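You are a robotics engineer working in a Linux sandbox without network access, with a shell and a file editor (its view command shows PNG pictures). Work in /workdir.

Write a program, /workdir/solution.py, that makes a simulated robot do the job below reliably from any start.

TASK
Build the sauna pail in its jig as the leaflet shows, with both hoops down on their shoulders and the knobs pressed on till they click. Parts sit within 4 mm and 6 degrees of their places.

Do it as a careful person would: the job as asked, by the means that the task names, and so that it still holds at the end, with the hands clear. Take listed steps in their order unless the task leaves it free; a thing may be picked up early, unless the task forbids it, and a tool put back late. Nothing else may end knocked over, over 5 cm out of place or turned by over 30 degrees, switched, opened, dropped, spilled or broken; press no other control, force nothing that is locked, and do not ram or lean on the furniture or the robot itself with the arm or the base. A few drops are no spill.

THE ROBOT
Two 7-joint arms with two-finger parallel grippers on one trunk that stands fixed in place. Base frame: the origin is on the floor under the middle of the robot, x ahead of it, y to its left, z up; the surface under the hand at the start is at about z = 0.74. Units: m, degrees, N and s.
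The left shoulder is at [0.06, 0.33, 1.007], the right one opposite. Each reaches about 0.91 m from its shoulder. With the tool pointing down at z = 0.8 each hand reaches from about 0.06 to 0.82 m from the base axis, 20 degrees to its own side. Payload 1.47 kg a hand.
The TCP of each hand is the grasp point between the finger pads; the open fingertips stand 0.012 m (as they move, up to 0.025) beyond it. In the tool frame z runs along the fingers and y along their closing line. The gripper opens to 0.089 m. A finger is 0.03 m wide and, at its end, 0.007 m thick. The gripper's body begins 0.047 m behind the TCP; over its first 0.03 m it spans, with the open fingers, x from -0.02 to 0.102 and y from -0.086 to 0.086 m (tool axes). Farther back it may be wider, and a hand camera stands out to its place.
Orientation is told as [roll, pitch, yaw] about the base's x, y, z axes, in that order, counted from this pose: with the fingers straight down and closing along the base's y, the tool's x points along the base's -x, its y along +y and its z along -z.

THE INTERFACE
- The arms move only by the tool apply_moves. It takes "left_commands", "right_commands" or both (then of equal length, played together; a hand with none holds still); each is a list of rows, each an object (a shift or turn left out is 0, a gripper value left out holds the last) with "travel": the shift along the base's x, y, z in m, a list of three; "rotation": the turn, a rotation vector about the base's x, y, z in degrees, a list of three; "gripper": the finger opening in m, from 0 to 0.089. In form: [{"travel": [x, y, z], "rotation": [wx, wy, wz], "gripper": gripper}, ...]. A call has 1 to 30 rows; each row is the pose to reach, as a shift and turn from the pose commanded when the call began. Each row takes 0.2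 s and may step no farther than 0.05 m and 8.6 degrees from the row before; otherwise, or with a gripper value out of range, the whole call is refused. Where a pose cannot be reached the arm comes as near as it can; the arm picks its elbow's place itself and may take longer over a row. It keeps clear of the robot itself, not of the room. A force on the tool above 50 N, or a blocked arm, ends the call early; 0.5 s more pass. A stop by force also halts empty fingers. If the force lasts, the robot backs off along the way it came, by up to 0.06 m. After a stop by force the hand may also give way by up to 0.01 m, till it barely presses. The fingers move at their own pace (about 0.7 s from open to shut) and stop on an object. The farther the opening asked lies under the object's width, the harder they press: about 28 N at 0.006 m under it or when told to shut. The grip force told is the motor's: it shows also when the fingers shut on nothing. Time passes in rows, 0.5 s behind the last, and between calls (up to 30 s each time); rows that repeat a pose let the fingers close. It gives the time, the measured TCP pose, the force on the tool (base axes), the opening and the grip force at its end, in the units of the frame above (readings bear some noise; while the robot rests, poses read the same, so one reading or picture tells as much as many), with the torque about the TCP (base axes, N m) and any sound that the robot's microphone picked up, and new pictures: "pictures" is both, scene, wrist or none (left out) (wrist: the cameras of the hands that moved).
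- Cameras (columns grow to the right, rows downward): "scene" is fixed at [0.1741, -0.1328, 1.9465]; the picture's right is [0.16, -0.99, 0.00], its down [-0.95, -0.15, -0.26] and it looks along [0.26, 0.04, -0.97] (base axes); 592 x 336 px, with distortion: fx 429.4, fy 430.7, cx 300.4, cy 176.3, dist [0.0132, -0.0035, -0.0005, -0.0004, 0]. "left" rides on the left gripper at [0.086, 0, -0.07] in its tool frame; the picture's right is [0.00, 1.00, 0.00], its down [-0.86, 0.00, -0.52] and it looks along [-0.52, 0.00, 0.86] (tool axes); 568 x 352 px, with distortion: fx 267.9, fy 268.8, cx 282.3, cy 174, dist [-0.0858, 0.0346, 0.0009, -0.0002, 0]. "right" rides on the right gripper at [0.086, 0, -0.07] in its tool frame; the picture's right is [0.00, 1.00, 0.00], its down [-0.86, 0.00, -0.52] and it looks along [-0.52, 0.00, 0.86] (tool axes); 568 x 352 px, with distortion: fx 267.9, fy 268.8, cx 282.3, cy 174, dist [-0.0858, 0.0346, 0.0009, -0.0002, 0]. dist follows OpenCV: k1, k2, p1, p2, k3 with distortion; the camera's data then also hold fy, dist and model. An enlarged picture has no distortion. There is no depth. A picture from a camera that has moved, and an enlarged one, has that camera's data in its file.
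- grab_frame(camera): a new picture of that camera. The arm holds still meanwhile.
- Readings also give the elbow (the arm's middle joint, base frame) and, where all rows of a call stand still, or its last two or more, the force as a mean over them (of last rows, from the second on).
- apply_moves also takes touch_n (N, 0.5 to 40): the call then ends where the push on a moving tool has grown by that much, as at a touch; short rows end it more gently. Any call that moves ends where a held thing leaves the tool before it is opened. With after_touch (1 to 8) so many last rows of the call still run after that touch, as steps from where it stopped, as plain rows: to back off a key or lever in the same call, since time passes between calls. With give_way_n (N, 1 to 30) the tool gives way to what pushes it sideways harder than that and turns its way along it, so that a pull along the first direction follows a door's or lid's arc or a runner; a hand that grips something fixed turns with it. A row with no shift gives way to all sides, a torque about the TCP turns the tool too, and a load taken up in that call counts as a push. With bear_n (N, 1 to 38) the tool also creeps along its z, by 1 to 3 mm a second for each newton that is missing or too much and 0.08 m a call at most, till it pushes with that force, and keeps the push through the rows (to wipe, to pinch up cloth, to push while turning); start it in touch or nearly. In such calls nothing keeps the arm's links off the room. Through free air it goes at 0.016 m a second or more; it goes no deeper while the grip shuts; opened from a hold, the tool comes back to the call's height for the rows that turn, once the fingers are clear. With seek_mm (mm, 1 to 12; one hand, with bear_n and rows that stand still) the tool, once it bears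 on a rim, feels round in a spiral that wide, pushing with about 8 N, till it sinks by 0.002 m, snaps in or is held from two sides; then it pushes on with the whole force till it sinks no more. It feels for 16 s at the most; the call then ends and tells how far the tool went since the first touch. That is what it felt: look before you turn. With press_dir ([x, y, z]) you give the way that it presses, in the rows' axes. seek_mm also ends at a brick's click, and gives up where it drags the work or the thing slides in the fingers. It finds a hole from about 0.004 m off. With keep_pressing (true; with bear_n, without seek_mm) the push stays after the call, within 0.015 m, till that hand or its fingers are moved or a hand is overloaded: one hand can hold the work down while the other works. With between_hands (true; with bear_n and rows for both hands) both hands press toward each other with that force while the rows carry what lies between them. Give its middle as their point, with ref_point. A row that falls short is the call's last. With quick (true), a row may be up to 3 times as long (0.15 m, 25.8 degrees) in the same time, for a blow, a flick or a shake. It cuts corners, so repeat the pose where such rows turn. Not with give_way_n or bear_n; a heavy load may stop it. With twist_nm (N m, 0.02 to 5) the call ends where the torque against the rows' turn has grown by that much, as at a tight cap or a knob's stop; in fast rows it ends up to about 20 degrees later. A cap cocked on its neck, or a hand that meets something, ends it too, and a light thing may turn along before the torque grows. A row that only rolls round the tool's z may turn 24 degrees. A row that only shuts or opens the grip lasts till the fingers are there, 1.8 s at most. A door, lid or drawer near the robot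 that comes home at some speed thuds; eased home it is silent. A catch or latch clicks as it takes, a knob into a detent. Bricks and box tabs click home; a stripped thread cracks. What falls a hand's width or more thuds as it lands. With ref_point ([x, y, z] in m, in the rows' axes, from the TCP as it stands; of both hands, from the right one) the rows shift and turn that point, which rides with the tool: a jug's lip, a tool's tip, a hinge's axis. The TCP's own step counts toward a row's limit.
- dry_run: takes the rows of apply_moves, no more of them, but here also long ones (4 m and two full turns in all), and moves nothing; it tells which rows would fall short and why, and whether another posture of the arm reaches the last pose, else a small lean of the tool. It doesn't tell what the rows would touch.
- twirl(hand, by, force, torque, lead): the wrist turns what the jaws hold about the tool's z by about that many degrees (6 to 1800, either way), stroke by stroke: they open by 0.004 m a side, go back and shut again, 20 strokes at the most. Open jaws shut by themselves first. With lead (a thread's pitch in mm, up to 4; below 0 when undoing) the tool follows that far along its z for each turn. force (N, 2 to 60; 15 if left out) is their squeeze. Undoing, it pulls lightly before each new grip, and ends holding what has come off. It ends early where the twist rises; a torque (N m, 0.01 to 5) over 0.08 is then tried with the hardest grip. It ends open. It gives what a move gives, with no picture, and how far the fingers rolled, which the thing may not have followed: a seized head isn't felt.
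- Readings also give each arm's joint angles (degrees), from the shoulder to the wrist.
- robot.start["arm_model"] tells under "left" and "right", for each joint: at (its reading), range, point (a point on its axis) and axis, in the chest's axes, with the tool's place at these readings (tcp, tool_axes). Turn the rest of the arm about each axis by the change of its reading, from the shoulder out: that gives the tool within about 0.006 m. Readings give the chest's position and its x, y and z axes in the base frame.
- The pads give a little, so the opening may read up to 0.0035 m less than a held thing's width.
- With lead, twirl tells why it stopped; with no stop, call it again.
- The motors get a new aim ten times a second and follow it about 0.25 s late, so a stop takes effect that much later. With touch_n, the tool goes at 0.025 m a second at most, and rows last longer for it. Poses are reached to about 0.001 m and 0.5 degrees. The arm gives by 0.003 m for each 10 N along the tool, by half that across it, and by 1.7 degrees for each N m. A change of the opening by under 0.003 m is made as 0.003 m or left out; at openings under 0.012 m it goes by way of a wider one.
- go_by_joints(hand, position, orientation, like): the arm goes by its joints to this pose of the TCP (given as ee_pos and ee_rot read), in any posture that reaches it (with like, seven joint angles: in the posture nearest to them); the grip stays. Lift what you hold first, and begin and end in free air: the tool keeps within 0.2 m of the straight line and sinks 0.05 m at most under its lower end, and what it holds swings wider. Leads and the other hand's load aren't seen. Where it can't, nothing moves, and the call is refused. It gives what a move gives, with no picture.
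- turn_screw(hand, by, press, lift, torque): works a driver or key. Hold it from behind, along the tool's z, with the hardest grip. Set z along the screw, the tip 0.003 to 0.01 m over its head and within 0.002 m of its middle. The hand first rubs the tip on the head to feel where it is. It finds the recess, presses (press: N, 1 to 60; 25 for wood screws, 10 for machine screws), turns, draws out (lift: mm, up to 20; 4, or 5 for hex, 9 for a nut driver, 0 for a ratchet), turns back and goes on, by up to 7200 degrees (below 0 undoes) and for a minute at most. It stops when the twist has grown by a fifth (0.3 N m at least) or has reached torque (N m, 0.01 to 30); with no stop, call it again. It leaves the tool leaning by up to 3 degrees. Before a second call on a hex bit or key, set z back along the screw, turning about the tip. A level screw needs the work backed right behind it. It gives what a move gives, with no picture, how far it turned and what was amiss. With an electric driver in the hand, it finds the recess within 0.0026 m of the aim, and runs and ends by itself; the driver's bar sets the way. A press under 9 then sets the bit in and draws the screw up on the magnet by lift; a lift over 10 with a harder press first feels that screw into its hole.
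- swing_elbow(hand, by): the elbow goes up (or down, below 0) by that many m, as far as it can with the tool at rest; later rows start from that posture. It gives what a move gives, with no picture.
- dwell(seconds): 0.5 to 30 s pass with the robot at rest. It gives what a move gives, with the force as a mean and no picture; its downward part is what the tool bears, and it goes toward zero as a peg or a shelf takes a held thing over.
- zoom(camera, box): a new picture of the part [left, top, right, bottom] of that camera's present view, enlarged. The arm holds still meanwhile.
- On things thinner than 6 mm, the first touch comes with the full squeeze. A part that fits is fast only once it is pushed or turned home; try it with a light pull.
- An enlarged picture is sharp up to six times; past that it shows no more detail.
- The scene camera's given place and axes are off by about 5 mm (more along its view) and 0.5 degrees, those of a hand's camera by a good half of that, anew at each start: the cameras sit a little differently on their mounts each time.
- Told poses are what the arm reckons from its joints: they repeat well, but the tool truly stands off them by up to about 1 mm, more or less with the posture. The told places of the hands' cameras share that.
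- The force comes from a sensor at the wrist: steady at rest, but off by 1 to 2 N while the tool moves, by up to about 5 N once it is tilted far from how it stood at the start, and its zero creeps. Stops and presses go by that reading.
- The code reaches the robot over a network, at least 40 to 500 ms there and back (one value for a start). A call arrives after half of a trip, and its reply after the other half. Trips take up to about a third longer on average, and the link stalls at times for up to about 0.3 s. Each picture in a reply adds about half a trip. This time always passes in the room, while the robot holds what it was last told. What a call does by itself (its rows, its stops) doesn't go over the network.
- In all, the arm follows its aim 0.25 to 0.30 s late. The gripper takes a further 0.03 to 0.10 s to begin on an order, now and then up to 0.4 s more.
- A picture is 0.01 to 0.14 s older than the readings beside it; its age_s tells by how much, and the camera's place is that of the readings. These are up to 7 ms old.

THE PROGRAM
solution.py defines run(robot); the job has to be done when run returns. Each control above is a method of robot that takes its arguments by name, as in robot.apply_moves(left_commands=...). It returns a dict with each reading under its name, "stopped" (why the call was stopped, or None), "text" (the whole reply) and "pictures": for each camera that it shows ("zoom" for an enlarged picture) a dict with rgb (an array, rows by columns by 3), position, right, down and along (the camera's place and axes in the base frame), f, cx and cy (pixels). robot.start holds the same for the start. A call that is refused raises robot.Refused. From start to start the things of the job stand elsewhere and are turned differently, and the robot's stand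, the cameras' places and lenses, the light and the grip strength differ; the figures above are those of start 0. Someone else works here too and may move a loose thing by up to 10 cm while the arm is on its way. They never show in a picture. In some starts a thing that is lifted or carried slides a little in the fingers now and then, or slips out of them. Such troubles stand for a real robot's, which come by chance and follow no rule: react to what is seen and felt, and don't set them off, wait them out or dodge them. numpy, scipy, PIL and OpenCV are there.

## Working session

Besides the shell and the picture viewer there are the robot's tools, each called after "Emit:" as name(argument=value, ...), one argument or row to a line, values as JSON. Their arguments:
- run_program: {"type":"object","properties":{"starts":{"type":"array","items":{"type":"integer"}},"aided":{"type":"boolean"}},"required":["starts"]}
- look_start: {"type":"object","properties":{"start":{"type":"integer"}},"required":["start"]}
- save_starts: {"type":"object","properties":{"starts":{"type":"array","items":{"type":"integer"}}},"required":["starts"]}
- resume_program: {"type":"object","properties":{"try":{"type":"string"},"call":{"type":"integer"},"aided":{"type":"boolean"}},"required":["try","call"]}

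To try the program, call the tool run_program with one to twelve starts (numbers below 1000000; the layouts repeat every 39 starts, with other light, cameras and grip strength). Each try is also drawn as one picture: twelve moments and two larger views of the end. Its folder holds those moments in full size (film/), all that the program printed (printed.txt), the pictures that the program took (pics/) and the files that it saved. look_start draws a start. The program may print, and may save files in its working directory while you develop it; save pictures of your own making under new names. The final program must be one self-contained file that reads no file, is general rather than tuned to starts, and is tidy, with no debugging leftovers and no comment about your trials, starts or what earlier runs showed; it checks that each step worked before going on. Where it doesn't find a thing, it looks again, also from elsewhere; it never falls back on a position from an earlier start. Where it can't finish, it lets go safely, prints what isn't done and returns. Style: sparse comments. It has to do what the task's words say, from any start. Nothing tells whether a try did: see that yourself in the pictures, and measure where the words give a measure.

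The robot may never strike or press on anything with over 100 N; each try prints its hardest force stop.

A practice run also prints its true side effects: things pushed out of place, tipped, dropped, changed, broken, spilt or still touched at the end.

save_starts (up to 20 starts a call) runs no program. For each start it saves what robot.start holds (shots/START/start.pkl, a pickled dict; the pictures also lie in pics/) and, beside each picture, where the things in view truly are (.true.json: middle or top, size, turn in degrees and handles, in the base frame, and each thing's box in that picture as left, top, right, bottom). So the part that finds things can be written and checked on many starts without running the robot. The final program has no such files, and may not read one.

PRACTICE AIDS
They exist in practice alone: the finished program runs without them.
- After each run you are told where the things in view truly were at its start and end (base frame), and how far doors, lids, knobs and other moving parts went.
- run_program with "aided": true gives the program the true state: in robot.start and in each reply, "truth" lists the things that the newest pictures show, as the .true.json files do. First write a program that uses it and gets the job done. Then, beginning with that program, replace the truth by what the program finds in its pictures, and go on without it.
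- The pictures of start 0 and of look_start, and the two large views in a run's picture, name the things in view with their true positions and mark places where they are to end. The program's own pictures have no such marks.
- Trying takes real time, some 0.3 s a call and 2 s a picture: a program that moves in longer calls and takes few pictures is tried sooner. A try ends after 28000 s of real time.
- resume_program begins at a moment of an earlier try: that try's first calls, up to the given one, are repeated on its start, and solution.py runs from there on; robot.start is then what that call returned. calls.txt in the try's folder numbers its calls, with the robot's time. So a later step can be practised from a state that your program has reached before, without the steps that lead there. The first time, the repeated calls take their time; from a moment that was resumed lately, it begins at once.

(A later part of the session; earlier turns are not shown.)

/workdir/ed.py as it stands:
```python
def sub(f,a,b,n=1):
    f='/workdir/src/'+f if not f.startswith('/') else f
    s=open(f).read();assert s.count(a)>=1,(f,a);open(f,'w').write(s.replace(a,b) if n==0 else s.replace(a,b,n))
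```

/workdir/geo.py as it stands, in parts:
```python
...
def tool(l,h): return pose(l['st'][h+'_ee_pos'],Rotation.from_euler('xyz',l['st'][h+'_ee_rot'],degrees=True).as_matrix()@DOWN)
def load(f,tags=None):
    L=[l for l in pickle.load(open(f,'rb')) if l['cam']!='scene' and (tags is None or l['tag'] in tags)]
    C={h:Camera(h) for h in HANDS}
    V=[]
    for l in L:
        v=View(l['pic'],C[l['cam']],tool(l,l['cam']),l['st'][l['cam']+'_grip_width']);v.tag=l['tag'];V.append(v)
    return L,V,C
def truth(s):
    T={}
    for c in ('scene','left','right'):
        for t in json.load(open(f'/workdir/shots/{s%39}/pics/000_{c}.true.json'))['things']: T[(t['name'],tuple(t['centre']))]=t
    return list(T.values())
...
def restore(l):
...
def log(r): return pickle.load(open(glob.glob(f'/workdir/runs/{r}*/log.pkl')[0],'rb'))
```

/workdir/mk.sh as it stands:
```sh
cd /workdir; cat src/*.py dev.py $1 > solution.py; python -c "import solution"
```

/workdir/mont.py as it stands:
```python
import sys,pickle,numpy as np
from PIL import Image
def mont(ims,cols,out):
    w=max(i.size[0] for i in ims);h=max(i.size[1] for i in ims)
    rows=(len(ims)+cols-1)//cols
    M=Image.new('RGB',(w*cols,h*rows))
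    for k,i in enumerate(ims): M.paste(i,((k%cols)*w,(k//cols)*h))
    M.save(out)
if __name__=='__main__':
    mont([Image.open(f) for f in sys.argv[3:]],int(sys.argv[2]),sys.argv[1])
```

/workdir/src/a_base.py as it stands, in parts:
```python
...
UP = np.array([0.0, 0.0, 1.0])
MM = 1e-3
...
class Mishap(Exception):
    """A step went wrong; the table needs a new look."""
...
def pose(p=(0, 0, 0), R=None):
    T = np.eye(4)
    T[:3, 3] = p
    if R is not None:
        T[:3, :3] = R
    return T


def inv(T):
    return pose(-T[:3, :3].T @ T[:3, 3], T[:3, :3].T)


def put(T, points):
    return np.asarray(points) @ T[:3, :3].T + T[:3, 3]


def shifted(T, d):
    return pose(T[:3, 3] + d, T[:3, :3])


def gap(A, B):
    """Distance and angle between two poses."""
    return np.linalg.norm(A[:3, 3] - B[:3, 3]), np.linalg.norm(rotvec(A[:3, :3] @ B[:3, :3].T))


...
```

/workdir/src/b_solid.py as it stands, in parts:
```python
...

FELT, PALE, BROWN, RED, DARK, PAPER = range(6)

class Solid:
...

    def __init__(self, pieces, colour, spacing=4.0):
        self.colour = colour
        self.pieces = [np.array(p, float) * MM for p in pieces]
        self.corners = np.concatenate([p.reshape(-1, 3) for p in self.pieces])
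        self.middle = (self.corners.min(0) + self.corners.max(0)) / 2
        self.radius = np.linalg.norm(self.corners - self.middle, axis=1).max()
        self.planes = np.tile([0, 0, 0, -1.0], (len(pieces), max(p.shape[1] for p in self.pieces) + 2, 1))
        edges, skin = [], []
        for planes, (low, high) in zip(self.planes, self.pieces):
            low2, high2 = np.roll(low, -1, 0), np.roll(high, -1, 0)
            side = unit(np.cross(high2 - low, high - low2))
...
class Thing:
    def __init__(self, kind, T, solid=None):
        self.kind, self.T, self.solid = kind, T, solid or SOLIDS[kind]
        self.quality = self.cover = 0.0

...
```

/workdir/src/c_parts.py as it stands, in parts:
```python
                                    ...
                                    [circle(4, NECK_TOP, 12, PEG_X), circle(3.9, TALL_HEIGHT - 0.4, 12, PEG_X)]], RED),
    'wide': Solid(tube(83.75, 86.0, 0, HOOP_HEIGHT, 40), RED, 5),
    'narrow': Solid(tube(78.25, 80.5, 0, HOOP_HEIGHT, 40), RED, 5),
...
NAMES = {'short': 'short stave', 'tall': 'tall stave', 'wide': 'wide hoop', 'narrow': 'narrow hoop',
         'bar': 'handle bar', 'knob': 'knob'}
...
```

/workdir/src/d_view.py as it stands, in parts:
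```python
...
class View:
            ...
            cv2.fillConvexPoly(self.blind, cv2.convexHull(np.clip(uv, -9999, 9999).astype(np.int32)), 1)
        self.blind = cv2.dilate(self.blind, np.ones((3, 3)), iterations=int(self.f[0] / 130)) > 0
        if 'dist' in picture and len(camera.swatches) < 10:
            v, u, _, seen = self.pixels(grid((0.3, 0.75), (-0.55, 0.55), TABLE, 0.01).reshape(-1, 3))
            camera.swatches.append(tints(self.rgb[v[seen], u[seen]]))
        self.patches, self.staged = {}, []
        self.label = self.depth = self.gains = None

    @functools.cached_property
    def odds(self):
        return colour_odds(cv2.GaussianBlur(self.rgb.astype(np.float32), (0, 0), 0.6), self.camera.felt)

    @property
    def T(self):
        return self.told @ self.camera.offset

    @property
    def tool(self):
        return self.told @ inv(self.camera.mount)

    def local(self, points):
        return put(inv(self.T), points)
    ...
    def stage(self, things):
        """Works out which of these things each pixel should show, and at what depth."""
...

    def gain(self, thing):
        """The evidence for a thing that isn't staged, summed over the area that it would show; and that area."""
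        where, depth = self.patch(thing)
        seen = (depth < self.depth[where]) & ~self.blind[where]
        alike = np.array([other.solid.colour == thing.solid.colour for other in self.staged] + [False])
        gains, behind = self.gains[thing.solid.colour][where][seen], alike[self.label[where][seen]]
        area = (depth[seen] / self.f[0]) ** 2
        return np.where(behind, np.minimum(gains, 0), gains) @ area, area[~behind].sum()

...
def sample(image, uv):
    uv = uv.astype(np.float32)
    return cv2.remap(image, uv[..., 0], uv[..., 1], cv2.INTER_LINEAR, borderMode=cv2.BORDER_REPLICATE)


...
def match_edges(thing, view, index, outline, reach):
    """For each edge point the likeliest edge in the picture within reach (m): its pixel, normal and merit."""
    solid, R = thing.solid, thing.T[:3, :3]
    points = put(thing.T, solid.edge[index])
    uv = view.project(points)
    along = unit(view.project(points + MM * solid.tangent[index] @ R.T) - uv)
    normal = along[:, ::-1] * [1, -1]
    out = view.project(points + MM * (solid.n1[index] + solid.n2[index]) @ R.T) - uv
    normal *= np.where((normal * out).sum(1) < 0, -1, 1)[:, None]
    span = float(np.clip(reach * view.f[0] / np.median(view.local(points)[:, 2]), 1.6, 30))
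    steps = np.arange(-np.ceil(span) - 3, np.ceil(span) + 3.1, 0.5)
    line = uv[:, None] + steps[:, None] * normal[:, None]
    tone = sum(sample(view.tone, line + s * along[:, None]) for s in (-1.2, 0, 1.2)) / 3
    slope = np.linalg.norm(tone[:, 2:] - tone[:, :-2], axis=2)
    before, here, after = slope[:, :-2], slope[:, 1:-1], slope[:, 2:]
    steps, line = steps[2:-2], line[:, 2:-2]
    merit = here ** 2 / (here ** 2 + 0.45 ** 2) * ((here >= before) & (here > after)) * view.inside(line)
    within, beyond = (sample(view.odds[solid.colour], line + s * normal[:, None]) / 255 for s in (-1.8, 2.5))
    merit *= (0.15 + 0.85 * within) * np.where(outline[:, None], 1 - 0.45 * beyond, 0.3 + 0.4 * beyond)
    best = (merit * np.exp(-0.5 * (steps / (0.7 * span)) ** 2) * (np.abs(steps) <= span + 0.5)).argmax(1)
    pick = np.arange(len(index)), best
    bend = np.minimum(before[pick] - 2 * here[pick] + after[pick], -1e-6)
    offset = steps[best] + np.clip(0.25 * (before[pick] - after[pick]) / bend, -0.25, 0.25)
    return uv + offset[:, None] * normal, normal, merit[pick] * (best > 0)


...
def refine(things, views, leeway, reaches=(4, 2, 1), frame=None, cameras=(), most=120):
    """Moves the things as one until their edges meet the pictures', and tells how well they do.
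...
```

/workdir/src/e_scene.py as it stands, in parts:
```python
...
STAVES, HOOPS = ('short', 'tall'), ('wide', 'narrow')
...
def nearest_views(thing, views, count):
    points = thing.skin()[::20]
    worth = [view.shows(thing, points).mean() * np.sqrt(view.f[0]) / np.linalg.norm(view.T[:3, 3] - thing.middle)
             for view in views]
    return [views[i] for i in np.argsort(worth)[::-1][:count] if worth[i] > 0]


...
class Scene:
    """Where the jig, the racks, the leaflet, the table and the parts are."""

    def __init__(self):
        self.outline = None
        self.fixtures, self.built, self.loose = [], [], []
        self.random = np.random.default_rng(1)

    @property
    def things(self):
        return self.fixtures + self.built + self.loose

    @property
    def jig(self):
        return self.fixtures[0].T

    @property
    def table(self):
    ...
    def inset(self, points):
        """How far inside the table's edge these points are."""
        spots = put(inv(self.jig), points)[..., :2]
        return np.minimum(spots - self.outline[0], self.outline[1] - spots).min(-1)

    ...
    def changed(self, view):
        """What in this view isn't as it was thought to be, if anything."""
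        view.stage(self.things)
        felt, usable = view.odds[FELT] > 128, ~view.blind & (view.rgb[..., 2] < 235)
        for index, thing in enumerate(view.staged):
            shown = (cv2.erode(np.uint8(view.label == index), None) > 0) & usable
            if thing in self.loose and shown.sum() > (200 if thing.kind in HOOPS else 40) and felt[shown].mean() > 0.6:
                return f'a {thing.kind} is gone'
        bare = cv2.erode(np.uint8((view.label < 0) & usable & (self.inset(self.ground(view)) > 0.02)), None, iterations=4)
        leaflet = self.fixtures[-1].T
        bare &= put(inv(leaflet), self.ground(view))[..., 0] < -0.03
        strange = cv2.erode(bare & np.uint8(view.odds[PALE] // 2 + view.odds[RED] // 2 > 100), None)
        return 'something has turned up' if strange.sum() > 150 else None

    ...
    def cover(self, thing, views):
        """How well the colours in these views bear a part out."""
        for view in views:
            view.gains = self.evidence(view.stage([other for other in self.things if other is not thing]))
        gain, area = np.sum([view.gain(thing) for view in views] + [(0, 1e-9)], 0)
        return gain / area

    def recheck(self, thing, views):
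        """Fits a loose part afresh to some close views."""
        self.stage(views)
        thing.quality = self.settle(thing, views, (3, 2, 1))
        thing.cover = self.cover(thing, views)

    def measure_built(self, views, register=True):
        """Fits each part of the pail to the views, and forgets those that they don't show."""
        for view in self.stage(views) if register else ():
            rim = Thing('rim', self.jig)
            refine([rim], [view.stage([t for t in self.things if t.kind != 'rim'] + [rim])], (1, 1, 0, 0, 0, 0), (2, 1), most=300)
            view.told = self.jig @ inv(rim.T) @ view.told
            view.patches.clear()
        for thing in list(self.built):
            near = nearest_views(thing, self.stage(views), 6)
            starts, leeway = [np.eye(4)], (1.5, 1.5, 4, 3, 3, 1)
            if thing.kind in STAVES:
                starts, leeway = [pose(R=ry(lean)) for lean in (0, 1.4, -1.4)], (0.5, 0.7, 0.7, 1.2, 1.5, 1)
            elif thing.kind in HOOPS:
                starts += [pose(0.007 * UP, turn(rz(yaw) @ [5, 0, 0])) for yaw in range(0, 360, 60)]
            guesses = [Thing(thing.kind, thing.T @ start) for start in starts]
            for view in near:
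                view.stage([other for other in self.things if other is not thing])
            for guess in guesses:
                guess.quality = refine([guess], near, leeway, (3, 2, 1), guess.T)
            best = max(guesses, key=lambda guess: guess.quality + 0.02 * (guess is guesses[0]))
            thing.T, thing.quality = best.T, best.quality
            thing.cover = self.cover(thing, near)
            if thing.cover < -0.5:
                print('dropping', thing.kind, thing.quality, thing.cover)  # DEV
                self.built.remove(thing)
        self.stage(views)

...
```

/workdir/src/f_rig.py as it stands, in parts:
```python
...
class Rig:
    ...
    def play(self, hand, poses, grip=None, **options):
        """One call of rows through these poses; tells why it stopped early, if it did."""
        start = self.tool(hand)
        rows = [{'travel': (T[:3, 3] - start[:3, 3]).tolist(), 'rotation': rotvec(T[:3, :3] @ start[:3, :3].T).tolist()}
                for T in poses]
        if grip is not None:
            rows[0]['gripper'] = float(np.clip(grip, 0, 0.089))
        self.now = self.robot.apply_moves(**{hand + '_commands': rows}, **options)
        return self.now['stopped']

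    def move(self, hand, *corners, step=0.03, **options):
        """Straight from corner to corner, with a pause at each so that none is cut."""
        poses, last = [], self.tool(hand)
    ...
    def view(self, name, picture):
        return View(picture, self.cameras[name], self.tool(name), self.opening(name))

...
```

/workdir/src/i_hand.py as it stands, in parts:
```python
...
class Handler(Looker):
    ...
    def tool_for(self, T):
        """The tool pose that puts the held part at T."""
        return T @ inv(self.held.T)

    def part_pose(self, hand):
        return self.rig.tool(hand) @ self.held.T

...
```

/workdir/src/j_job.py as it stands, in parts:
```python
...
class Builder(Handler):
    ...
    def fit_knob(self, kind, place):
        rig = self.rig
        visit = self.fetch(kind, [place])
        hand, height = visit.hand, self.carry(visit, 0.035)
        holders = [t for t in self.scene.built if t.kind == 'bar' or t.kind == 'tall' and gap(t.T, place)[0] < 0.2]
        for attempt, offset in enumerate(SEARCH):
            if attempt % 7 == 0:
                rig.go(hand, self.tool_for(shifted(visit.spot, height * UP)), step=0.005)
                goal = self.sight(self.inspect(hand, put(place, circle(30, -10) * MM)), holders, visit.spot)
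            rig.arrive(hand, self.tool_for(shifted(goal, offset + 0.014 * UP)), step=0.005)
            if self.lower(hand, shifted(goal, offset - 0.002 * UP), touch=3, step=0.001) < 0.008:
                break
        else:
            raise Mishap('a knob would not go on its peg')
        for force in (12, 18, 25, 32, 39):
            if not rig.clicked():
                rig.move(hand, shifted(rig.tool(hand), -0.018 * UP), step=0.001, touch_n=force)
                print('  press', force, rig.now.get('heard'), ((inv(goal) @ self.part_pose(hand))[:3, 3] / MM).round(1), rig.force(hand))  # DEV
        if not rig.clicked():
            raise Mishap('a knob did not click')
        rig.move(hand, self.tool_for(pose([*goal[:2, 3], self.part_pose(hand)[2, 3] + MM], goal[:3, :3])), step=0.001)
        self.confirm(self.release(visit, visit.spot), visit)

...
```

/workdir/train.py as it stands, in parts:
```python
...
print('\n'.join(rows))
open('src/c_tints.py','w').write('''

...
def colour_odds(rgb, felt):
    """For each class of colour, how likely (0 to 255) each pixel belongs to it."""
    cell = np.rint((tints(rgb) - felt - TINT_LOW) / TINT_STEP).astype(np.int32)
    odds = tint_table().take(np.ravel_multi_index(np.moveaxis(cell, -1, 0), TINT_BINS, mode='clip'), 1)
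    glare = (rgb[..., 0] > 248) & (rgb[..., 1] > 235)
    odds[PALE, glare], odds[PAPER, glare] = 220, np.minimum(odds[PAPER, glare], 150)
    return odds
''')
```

View /workdir/v/a.png

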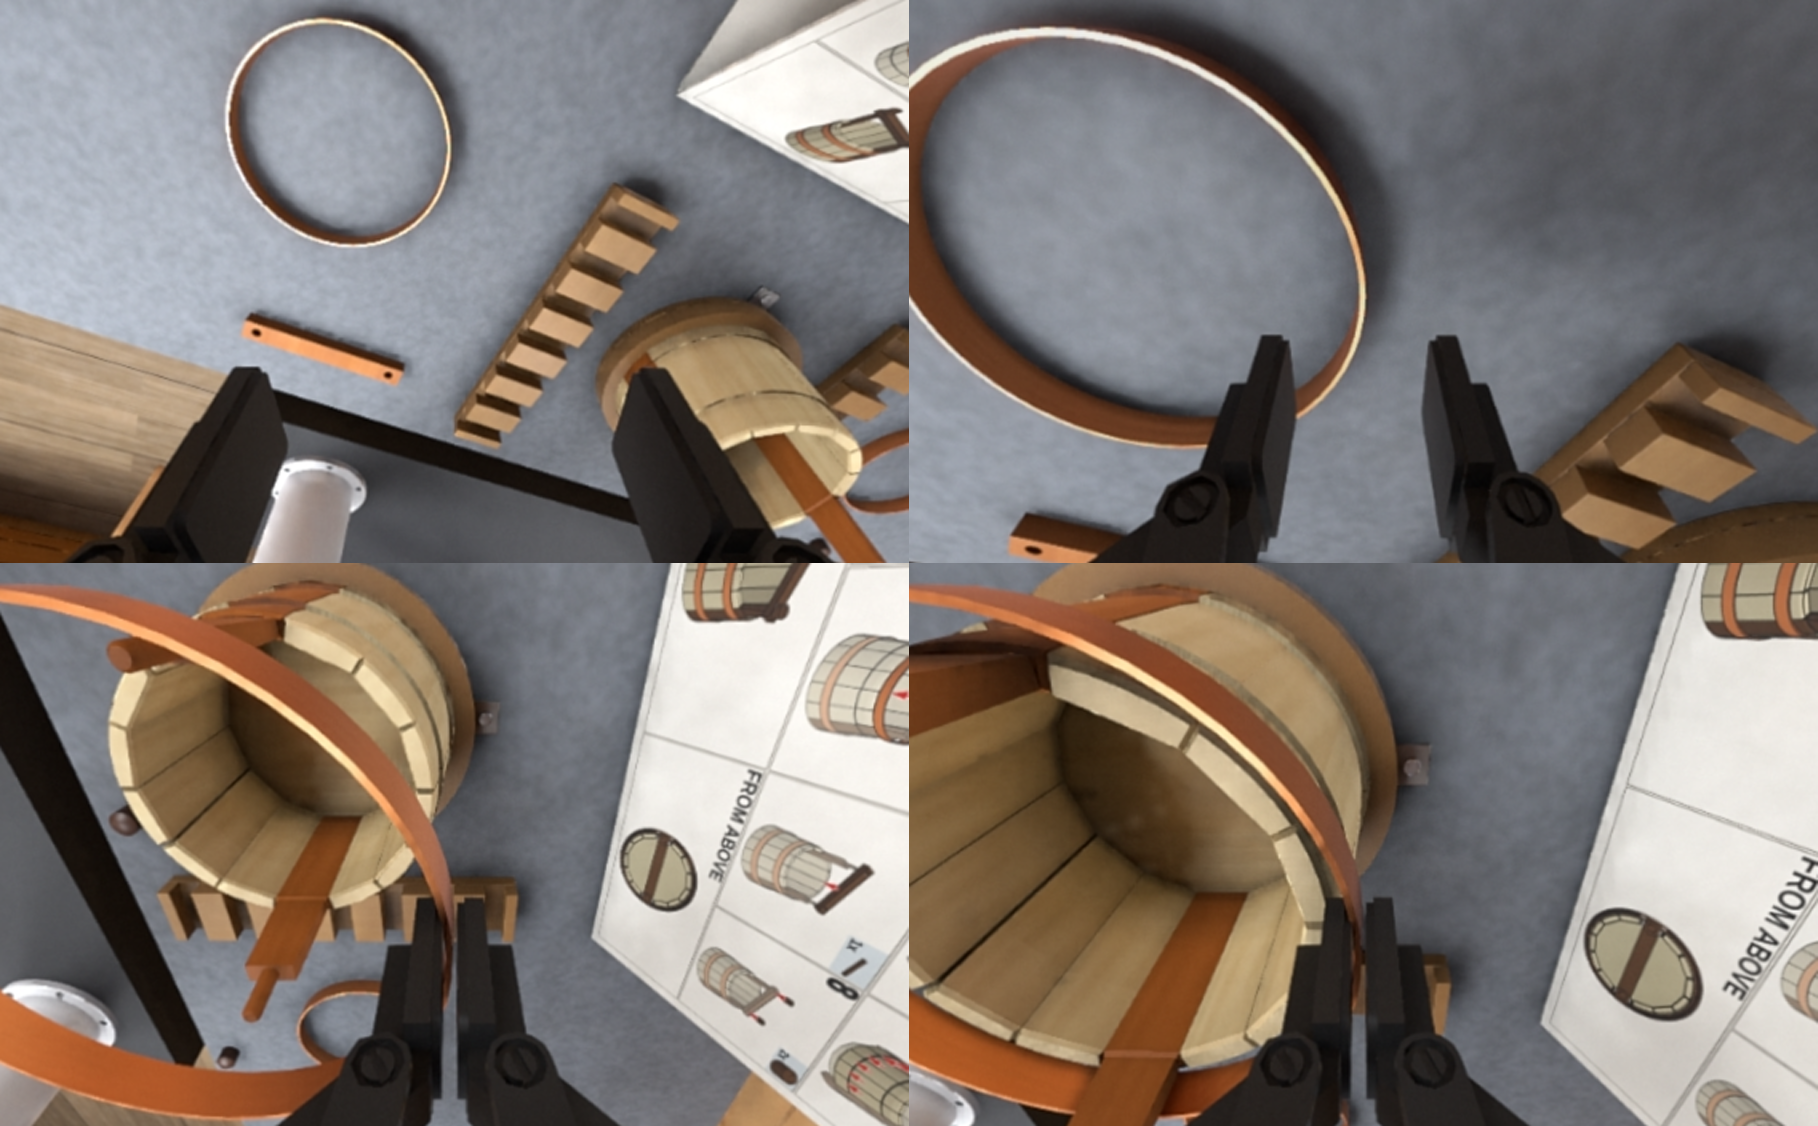

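```bash
cd /workdir && grep -n "c_tints" -A12 train.py | head -40; python - <<'E'
from ed import sub
sub('b_solid.py',"FELT, PALE, BROWN, RED, DARK, PAPER = range(6)","FELT, PALE, BROWN, RED, DARK, PAPER, COPPER = range(7)")
sub('b_solid.py',"""    def __init__(self, pieces, colour, spacing=4.0):
        self.colour = colour
""","""    def __init__(self, pieces, colour, spacing=4.0, sheen=None):
        self.colour, self.sheen = colour, sheen or colour
""")
sub('c_parts.py',"HOOP_HEIGHT, 40), RED, 5)","HOOP_HEIGHT, 40), RED, 5, COPPER)",0)
sub('c_tints.py',"""    odds[PALE, glare], odds[PAPER, glare] = 220, np.minimum(odds[PAPER, glare], 150)
    return odds""","""    odds[PALE, glare], odds[PAPER, glare] = 220, np.minimum(odds[PAPER, glare], 150)
    glint = np.uint8(np.clip((rgb[..., 0] - 190) * 8, 0, 255))
    return np.r_[odds, [np.maximum(odds[RED], glint)]]""")
sub('d_view.py',"sample(view.odds[solid.colour], line","sample(view.odds[solid.sheen], line")
E
cat > t10.py <<'E'
exec(open('geo.py').read())
L=log('020')
for a,b,kind in ((3,4,'wide'),(18,19,'narrow')):
    S,v0,h=restore(L[a]); _,v1,_=restore(L[b])
    t=[t for t in S.loose if t.kind==kind][0];T0=t.T.copy()
    for d in ((0,0),(3,0),(-3,0),(0,3),(0,-3)):
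        t.T=shifted(T0,np.r_[d,0]*MM)
        S.recheck(t,[v0,v1]);print(kind,d,round(t.quality,2),round(t.cover,2),(t.T[:3,3]/MM).round(1))
    print((T0[:3,3]/MM).round(1))
print([t['centre'] for t in truth(3) if 'hoop' in t['name']])
for i in (5,6,20,21):
    S,v,h=restore(L[i]);p=Thing(h.kind,v.tool@h.T);v.stage(S.things+[p]);pads=v.tool@pose(0.016*UP);T=p.T
    q=refine([p],[v],(2, 0.5, 2, 1, 3, 1), (3, 2, 1, 0.6), pads, most=200);print(round(q,2),np.round(gap(T,p.T),4))
E
python t10.py
```

```text
30:open('src/c_tints.py','w').write('''
31-
32-# ---------------------------------------------------------------- colours
33-
34-# Log red/green, blue/green and green, less the felt's: class, share, mean, spread, correlations.
35-TINTS = (
36-'''+'\n'.join(rows)+'''
37-)
38-TINT_LOW, TINT_STEP, TINT_BINS = np.float32([-0.3, -1.1, -2.6]), np.float32([0.015, 0.015, 0.1]), (90, 90, 40)
39-
40-
41-@functools.cache
42-def tint_table():
wide (0, 0) 0.51 2.07 [506.7 438.2 739.4]
wide (3, 0) 0.5 2.06 [506.8 438.3 739.4]
wide (-3, 0) 0.5 2.06 [506.8 438.3 739.4]
wide (0, 3) 0.5 2.05 [506.7 438.2 739.4]
wide (0, -3) 0.5 2.05 [506.7 438.2 739.4]
[507.1 437.7 739.5]
narrow (0, 0) 0.51 2.95 [ 418.1 -346.8  739.6]
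narrow (3, 0) 0.5 2.95 [ 418.1 -346.8  739.6]
narrow (-3, 0) 0.51 2.95 [ 418.1 -346.8  739.6]
narrow (0, 3) 0.51 2.95 [ 418.1 -346.8  739.7]
narrow (0, -3) 0.51 2.95 [ 418.1 -346.8  739.6]
[ 418.5 -346.2  739.7]
[[0.507, 0.438, 0.748], [0.418, -0.346, 0.748]]
0.65 [0.0029 1.3251]
0.69 [0.0005 0.4845]
0.63 [0.0019 1.1484]
0.68 [0.0005 0.2475]
```

```bash
cd /workdir && python - <<'E'
from ed import sub
sub('e_scene.py',"""            thing.cover = self.cover(thing, near)
            if thing.cover < -0.5:
""","""            thing.cover = self.cover(thing, near)
            if self.see_through(thing, near) > 0.2 if thing.kind == 'short' else thing.cover < -0.5:
""")
sub('e_scene.py',"""    def recheck(self""","""    def see_through(self, thing, views):
        \"\"\"The share of a part's pixels that show the felt instead; pale wood in shade passes for brown.\"\"\"
        felt = [view.odds[FELT][(view.label == view.staged.index(thing)) & ~view.blind] for view in self.stage(views)]
        return np.mean(np.concatenate(felt + [[0]]) > 128)

    def recheck(self""")
E
cat > t11.py <<'E'
exec(open('geo.py').read())
L=log('020')
def views(L,idx):
    S=restore(L[idx[0]])[0]
    return S,[restore(L[i])[1] for i in idx]
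S,V=views(L,[39,40,41])
print([round(S.see_through(t,V),2) for t in S.built])
print([(i,l['n']) for i,l in enumerate(L)][40:62])
_,V=views(L,range(42,58))
print([round(S.see_through(t,nearest_views(t,S.stage(V),6)),2) for t in S.built])
L2=log('012')
idx=[i for i,l in enumerate(L2) if l['state'] and len(l['state']['built'])==0]
print(idx)
_,V=views(L2,[i for i in idx][:2])
L3,V,C=load('runs/012_start3/log.pkl')
V=[v for v,l in zip(V,L3) if 'dist' in l['pic']][2:18]
S.built=S.built[:14]
print([round(S.see_through(t,nearest_views(t,S.stage(V),6)),2) for t in S.built])
E
python t11.py
```

```text
[np.float64(0.0), np.float64(0.0), np.float64(0.0), np.float64(0.0), np.float64(0.0), np.float64(0.0), np.float64(0.0), np.float64(0.0), np.float64(0.0), np.float64(0.0), np.float64(0.0), np.float64(0.0), np.float64(0.0), np.float64(0.0), np.float64(0.0), np.float64(0.0), np.float64(0.0), np.float64(0.01), np.float64(0.01)]
[(40, 778), (41, 781), (42, 784), (43, 787), (44, 790), (45, 793), (46, 796), (47, 799), (48, 802), (49, 805), (50, 810), (51, 813), (52, 816), (53, 819), (54, 822), (55, 825), (56, 828), (57, 831), (58, 834), (59, 837), (60, 840), (61, 843)]
[np.float64(0.0), np.float64(0.0), np.float64(0.0), np.float64(0.0), np.float64(0.0), np.float64(0.0), np.float64(0.0), np.float64(0.0), np.float64(0.0), np.float64(0.0), np.float64(0.0), np.float64(0.0), np.float64(0.0), np.float64(0.0), np.float64(0.0), np.float64(0.0), np.float64(0.0), np.float64(0.0), np.float64(0.0)]
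[30, 31, 32]
[np.float64(0.4), np.float64(0.3), np.float64(0.09), np.float64(0.2), np.float64(0.16), np.float64(0.2), np.float64(0.1), np.float64(0.2), np.float64(0.14), np.float64(0.12), np.float64(0.07), np.float64(0.04), np.float64(0.04), np.float64(0.06)]
```

```bash
cd /workdir && python - <<'E'
from ed import sub
sub('e_scene.py',"> 0.2 if thing.kind == 'short'","> 0.04 if thing.kind == 'short'")
sub('e_scene.py',"""        felt = [view.odds[FELT][(view.label == view.staged.index(thing)) & ~view.blind] for view in self.stage(views)]
        return np.mean(np.concatenate(felt + [[0]]) > 128)
""","""        felt = [view.felt[view.area(thing)] for view in self.stage(views)]
        return np.concatenate(felt + [[False]]).mean()
""")
sub('e_scene.py',"""        felt, usable = view.odds[FELT] > 128, ~view.blind & (view.rgb[..., 2] < 235)
        for index, thing in enumerate(view.staged):
            shown = (cv2.erode(np.uint8(view.label == index), None) > 0) & usable
            if thing in self.loose and shown.sum() > (200 if thing.kind in HOOPS else 40) and felt[shown].mean() > 0.6:
                return f'a {thing.kind} is gone'
        bare = cv2.erode(np.uint8((view.label < 0) & usable & (self.inset(self.ground(view)) > 0.02)), None, iterations=4)
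        leaflet = self.fixtures[-1].T
        bare &= put(inv(leaflet), self.ground(view))[..., 0] < -0.03
""","""        for thing in self.loose:
            felt = view.felt[view.area(thing)]
            if len(felt) > (200 if thing.kind in HOOPS else 40) and felt.mean() > 0.6:
                return f'a {NAMES[thing.kind]} is gone'
        ground = self.ground(view)
        bare = (view.label < 0) & ~view.blind & (view.rgb[..., 2] < 235) & (self.inset(ground) > 0.02)
        bare = cv2.erode(np.uint8(bare), None, iterations=4) & (put(inv(self.fixtures[-1].T), ground)[..., 0] < -0.03)
""")
sub('d_view.py',"""    @property
    def T(self):""","""    @functools.cached_property
    def felt(self):
        return (self.odds[FELT] > 128) & (self.rgb.max(-1) < 245)

    @property
    def T(self):""")
sub('d_view.py',"""    def gain(self, thing):""","""    def area(self, thing):
        \"\"\"The pixels that lie well within a staged thing.\"\"\"
        return (cv2.erode(np.uint8(self.label == self.staged.index(thing)), None) > 0) & ~self.blind

    def gain(self, thing):""")
sub('f_rig.py',"""        self.now = self.robot.apply_moves(**{hand + '_commands': rows}, **options)
""","""        try:
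            self.now = self.robot.apply_moves(**{hand + '_commands': rows}, **options)
        except self.robot.Refused as refusal:
            return str(refusal)
""")
sub('j_job.py',"""        for force in (12, 18, 25, 32, 39):
            if not rig.clicked():
                rig.move(hand, shifted(rig.tool(hand), -0.018 * UP), step=0.001, touch_n=force)
                print('  press', force, rig.now.get('heard'), ((inv(goal) @ self.part_pose(hand))[:3, 3] / MM).round(1), rig.force(hand))  # DEV
        if not rig.clicked():
            raise Mishap('a knob did not click')
        rig.move(hand, self.tool_for(pose([*goal[:2, 3], self.part_pose(hand)[2, 3] + MM], goal[:3, :3])), step=0.001)
        self.confirm""","""        clicked = rig.clicked()
        for force in (15, 22, 30, 39, 39):
            if not clicked:
                rig.move(hand, shifted(rig.tool(hand), -0.018 * UP), step=0.001, touch_n=force)
                clicked = rig.clicked()
                print('  press', force, rig.now.get('heard'), ((inv(goal) @ self.part_pose(hand))[:3, 3] / MM).round(1), rig.force(hand))  # DEV
                centred = pose([*goal[:2, 3] + offset[:2], self.part_pose(hand)[2, 3] + MM], goal[:3, :3])
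                rig.move(hand, self.tool_for(centred), step=0.001)
        if not clicked:
            raise Mishap('a knob did not click')
        self.confirm""")
E
python t11.py | cut -c1-400; sh mk.sh
```

```text
[np.float64(0.0), np.float64(0.0), np.float64(0.0), np.float64(0.0), np.float64(0.0), np.float64(0.0), np.float64(0.0), np.float64(0.0), np.float64(0.0), np.float64(0.0), np.float64(0.0), np.float64(0.0), np.float64(0.0), np.float64(0.0), np.float64(0.0), np.float64(0.0), np.float64(0.0), np.float64(0.0), np.float64(0.0)]
[(40, 778), (41, 781), (42, 784), (43, 787), (44, 790), (45, 793), (46, 796), (47, 799), (48, 802), (49, 805), (50, 810), (51, 813), (52, 816), (53, 819), (54, 822), (55, 825), (56, 828), (57, 831), (58, 834), (59, 837), (60, 840), (61, 843)]
[np.float64(0.0), np.float64(0.0), np.float64(0.0), np.float64(0.0), np.float64(0.0), np.float64(0.0), np.float64(0.0), np.float64(0.0), np.float64(0.0), np.float64(0.0), np.float64(0.0), np.float64(0.0), np.float64(0.0), np.float64(0.0), np.float64(0.0), np.float64(0.0), np.float64(0.0), np.float64(0.0), np.float64(0.0)]
[30, 31, 32]
[np.float64(0.42), np.float64(0.3), np.float64(0.08), np.float64(0.2), np.float64(0.16), np.float64(0.21), np.float64(0.1), np.float64(0.21), np.float64(0.14), np.float64(0.11), np.float64(0.06), np.float64(0.04), np.float64(0.04), np.float64(0.05)]
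```

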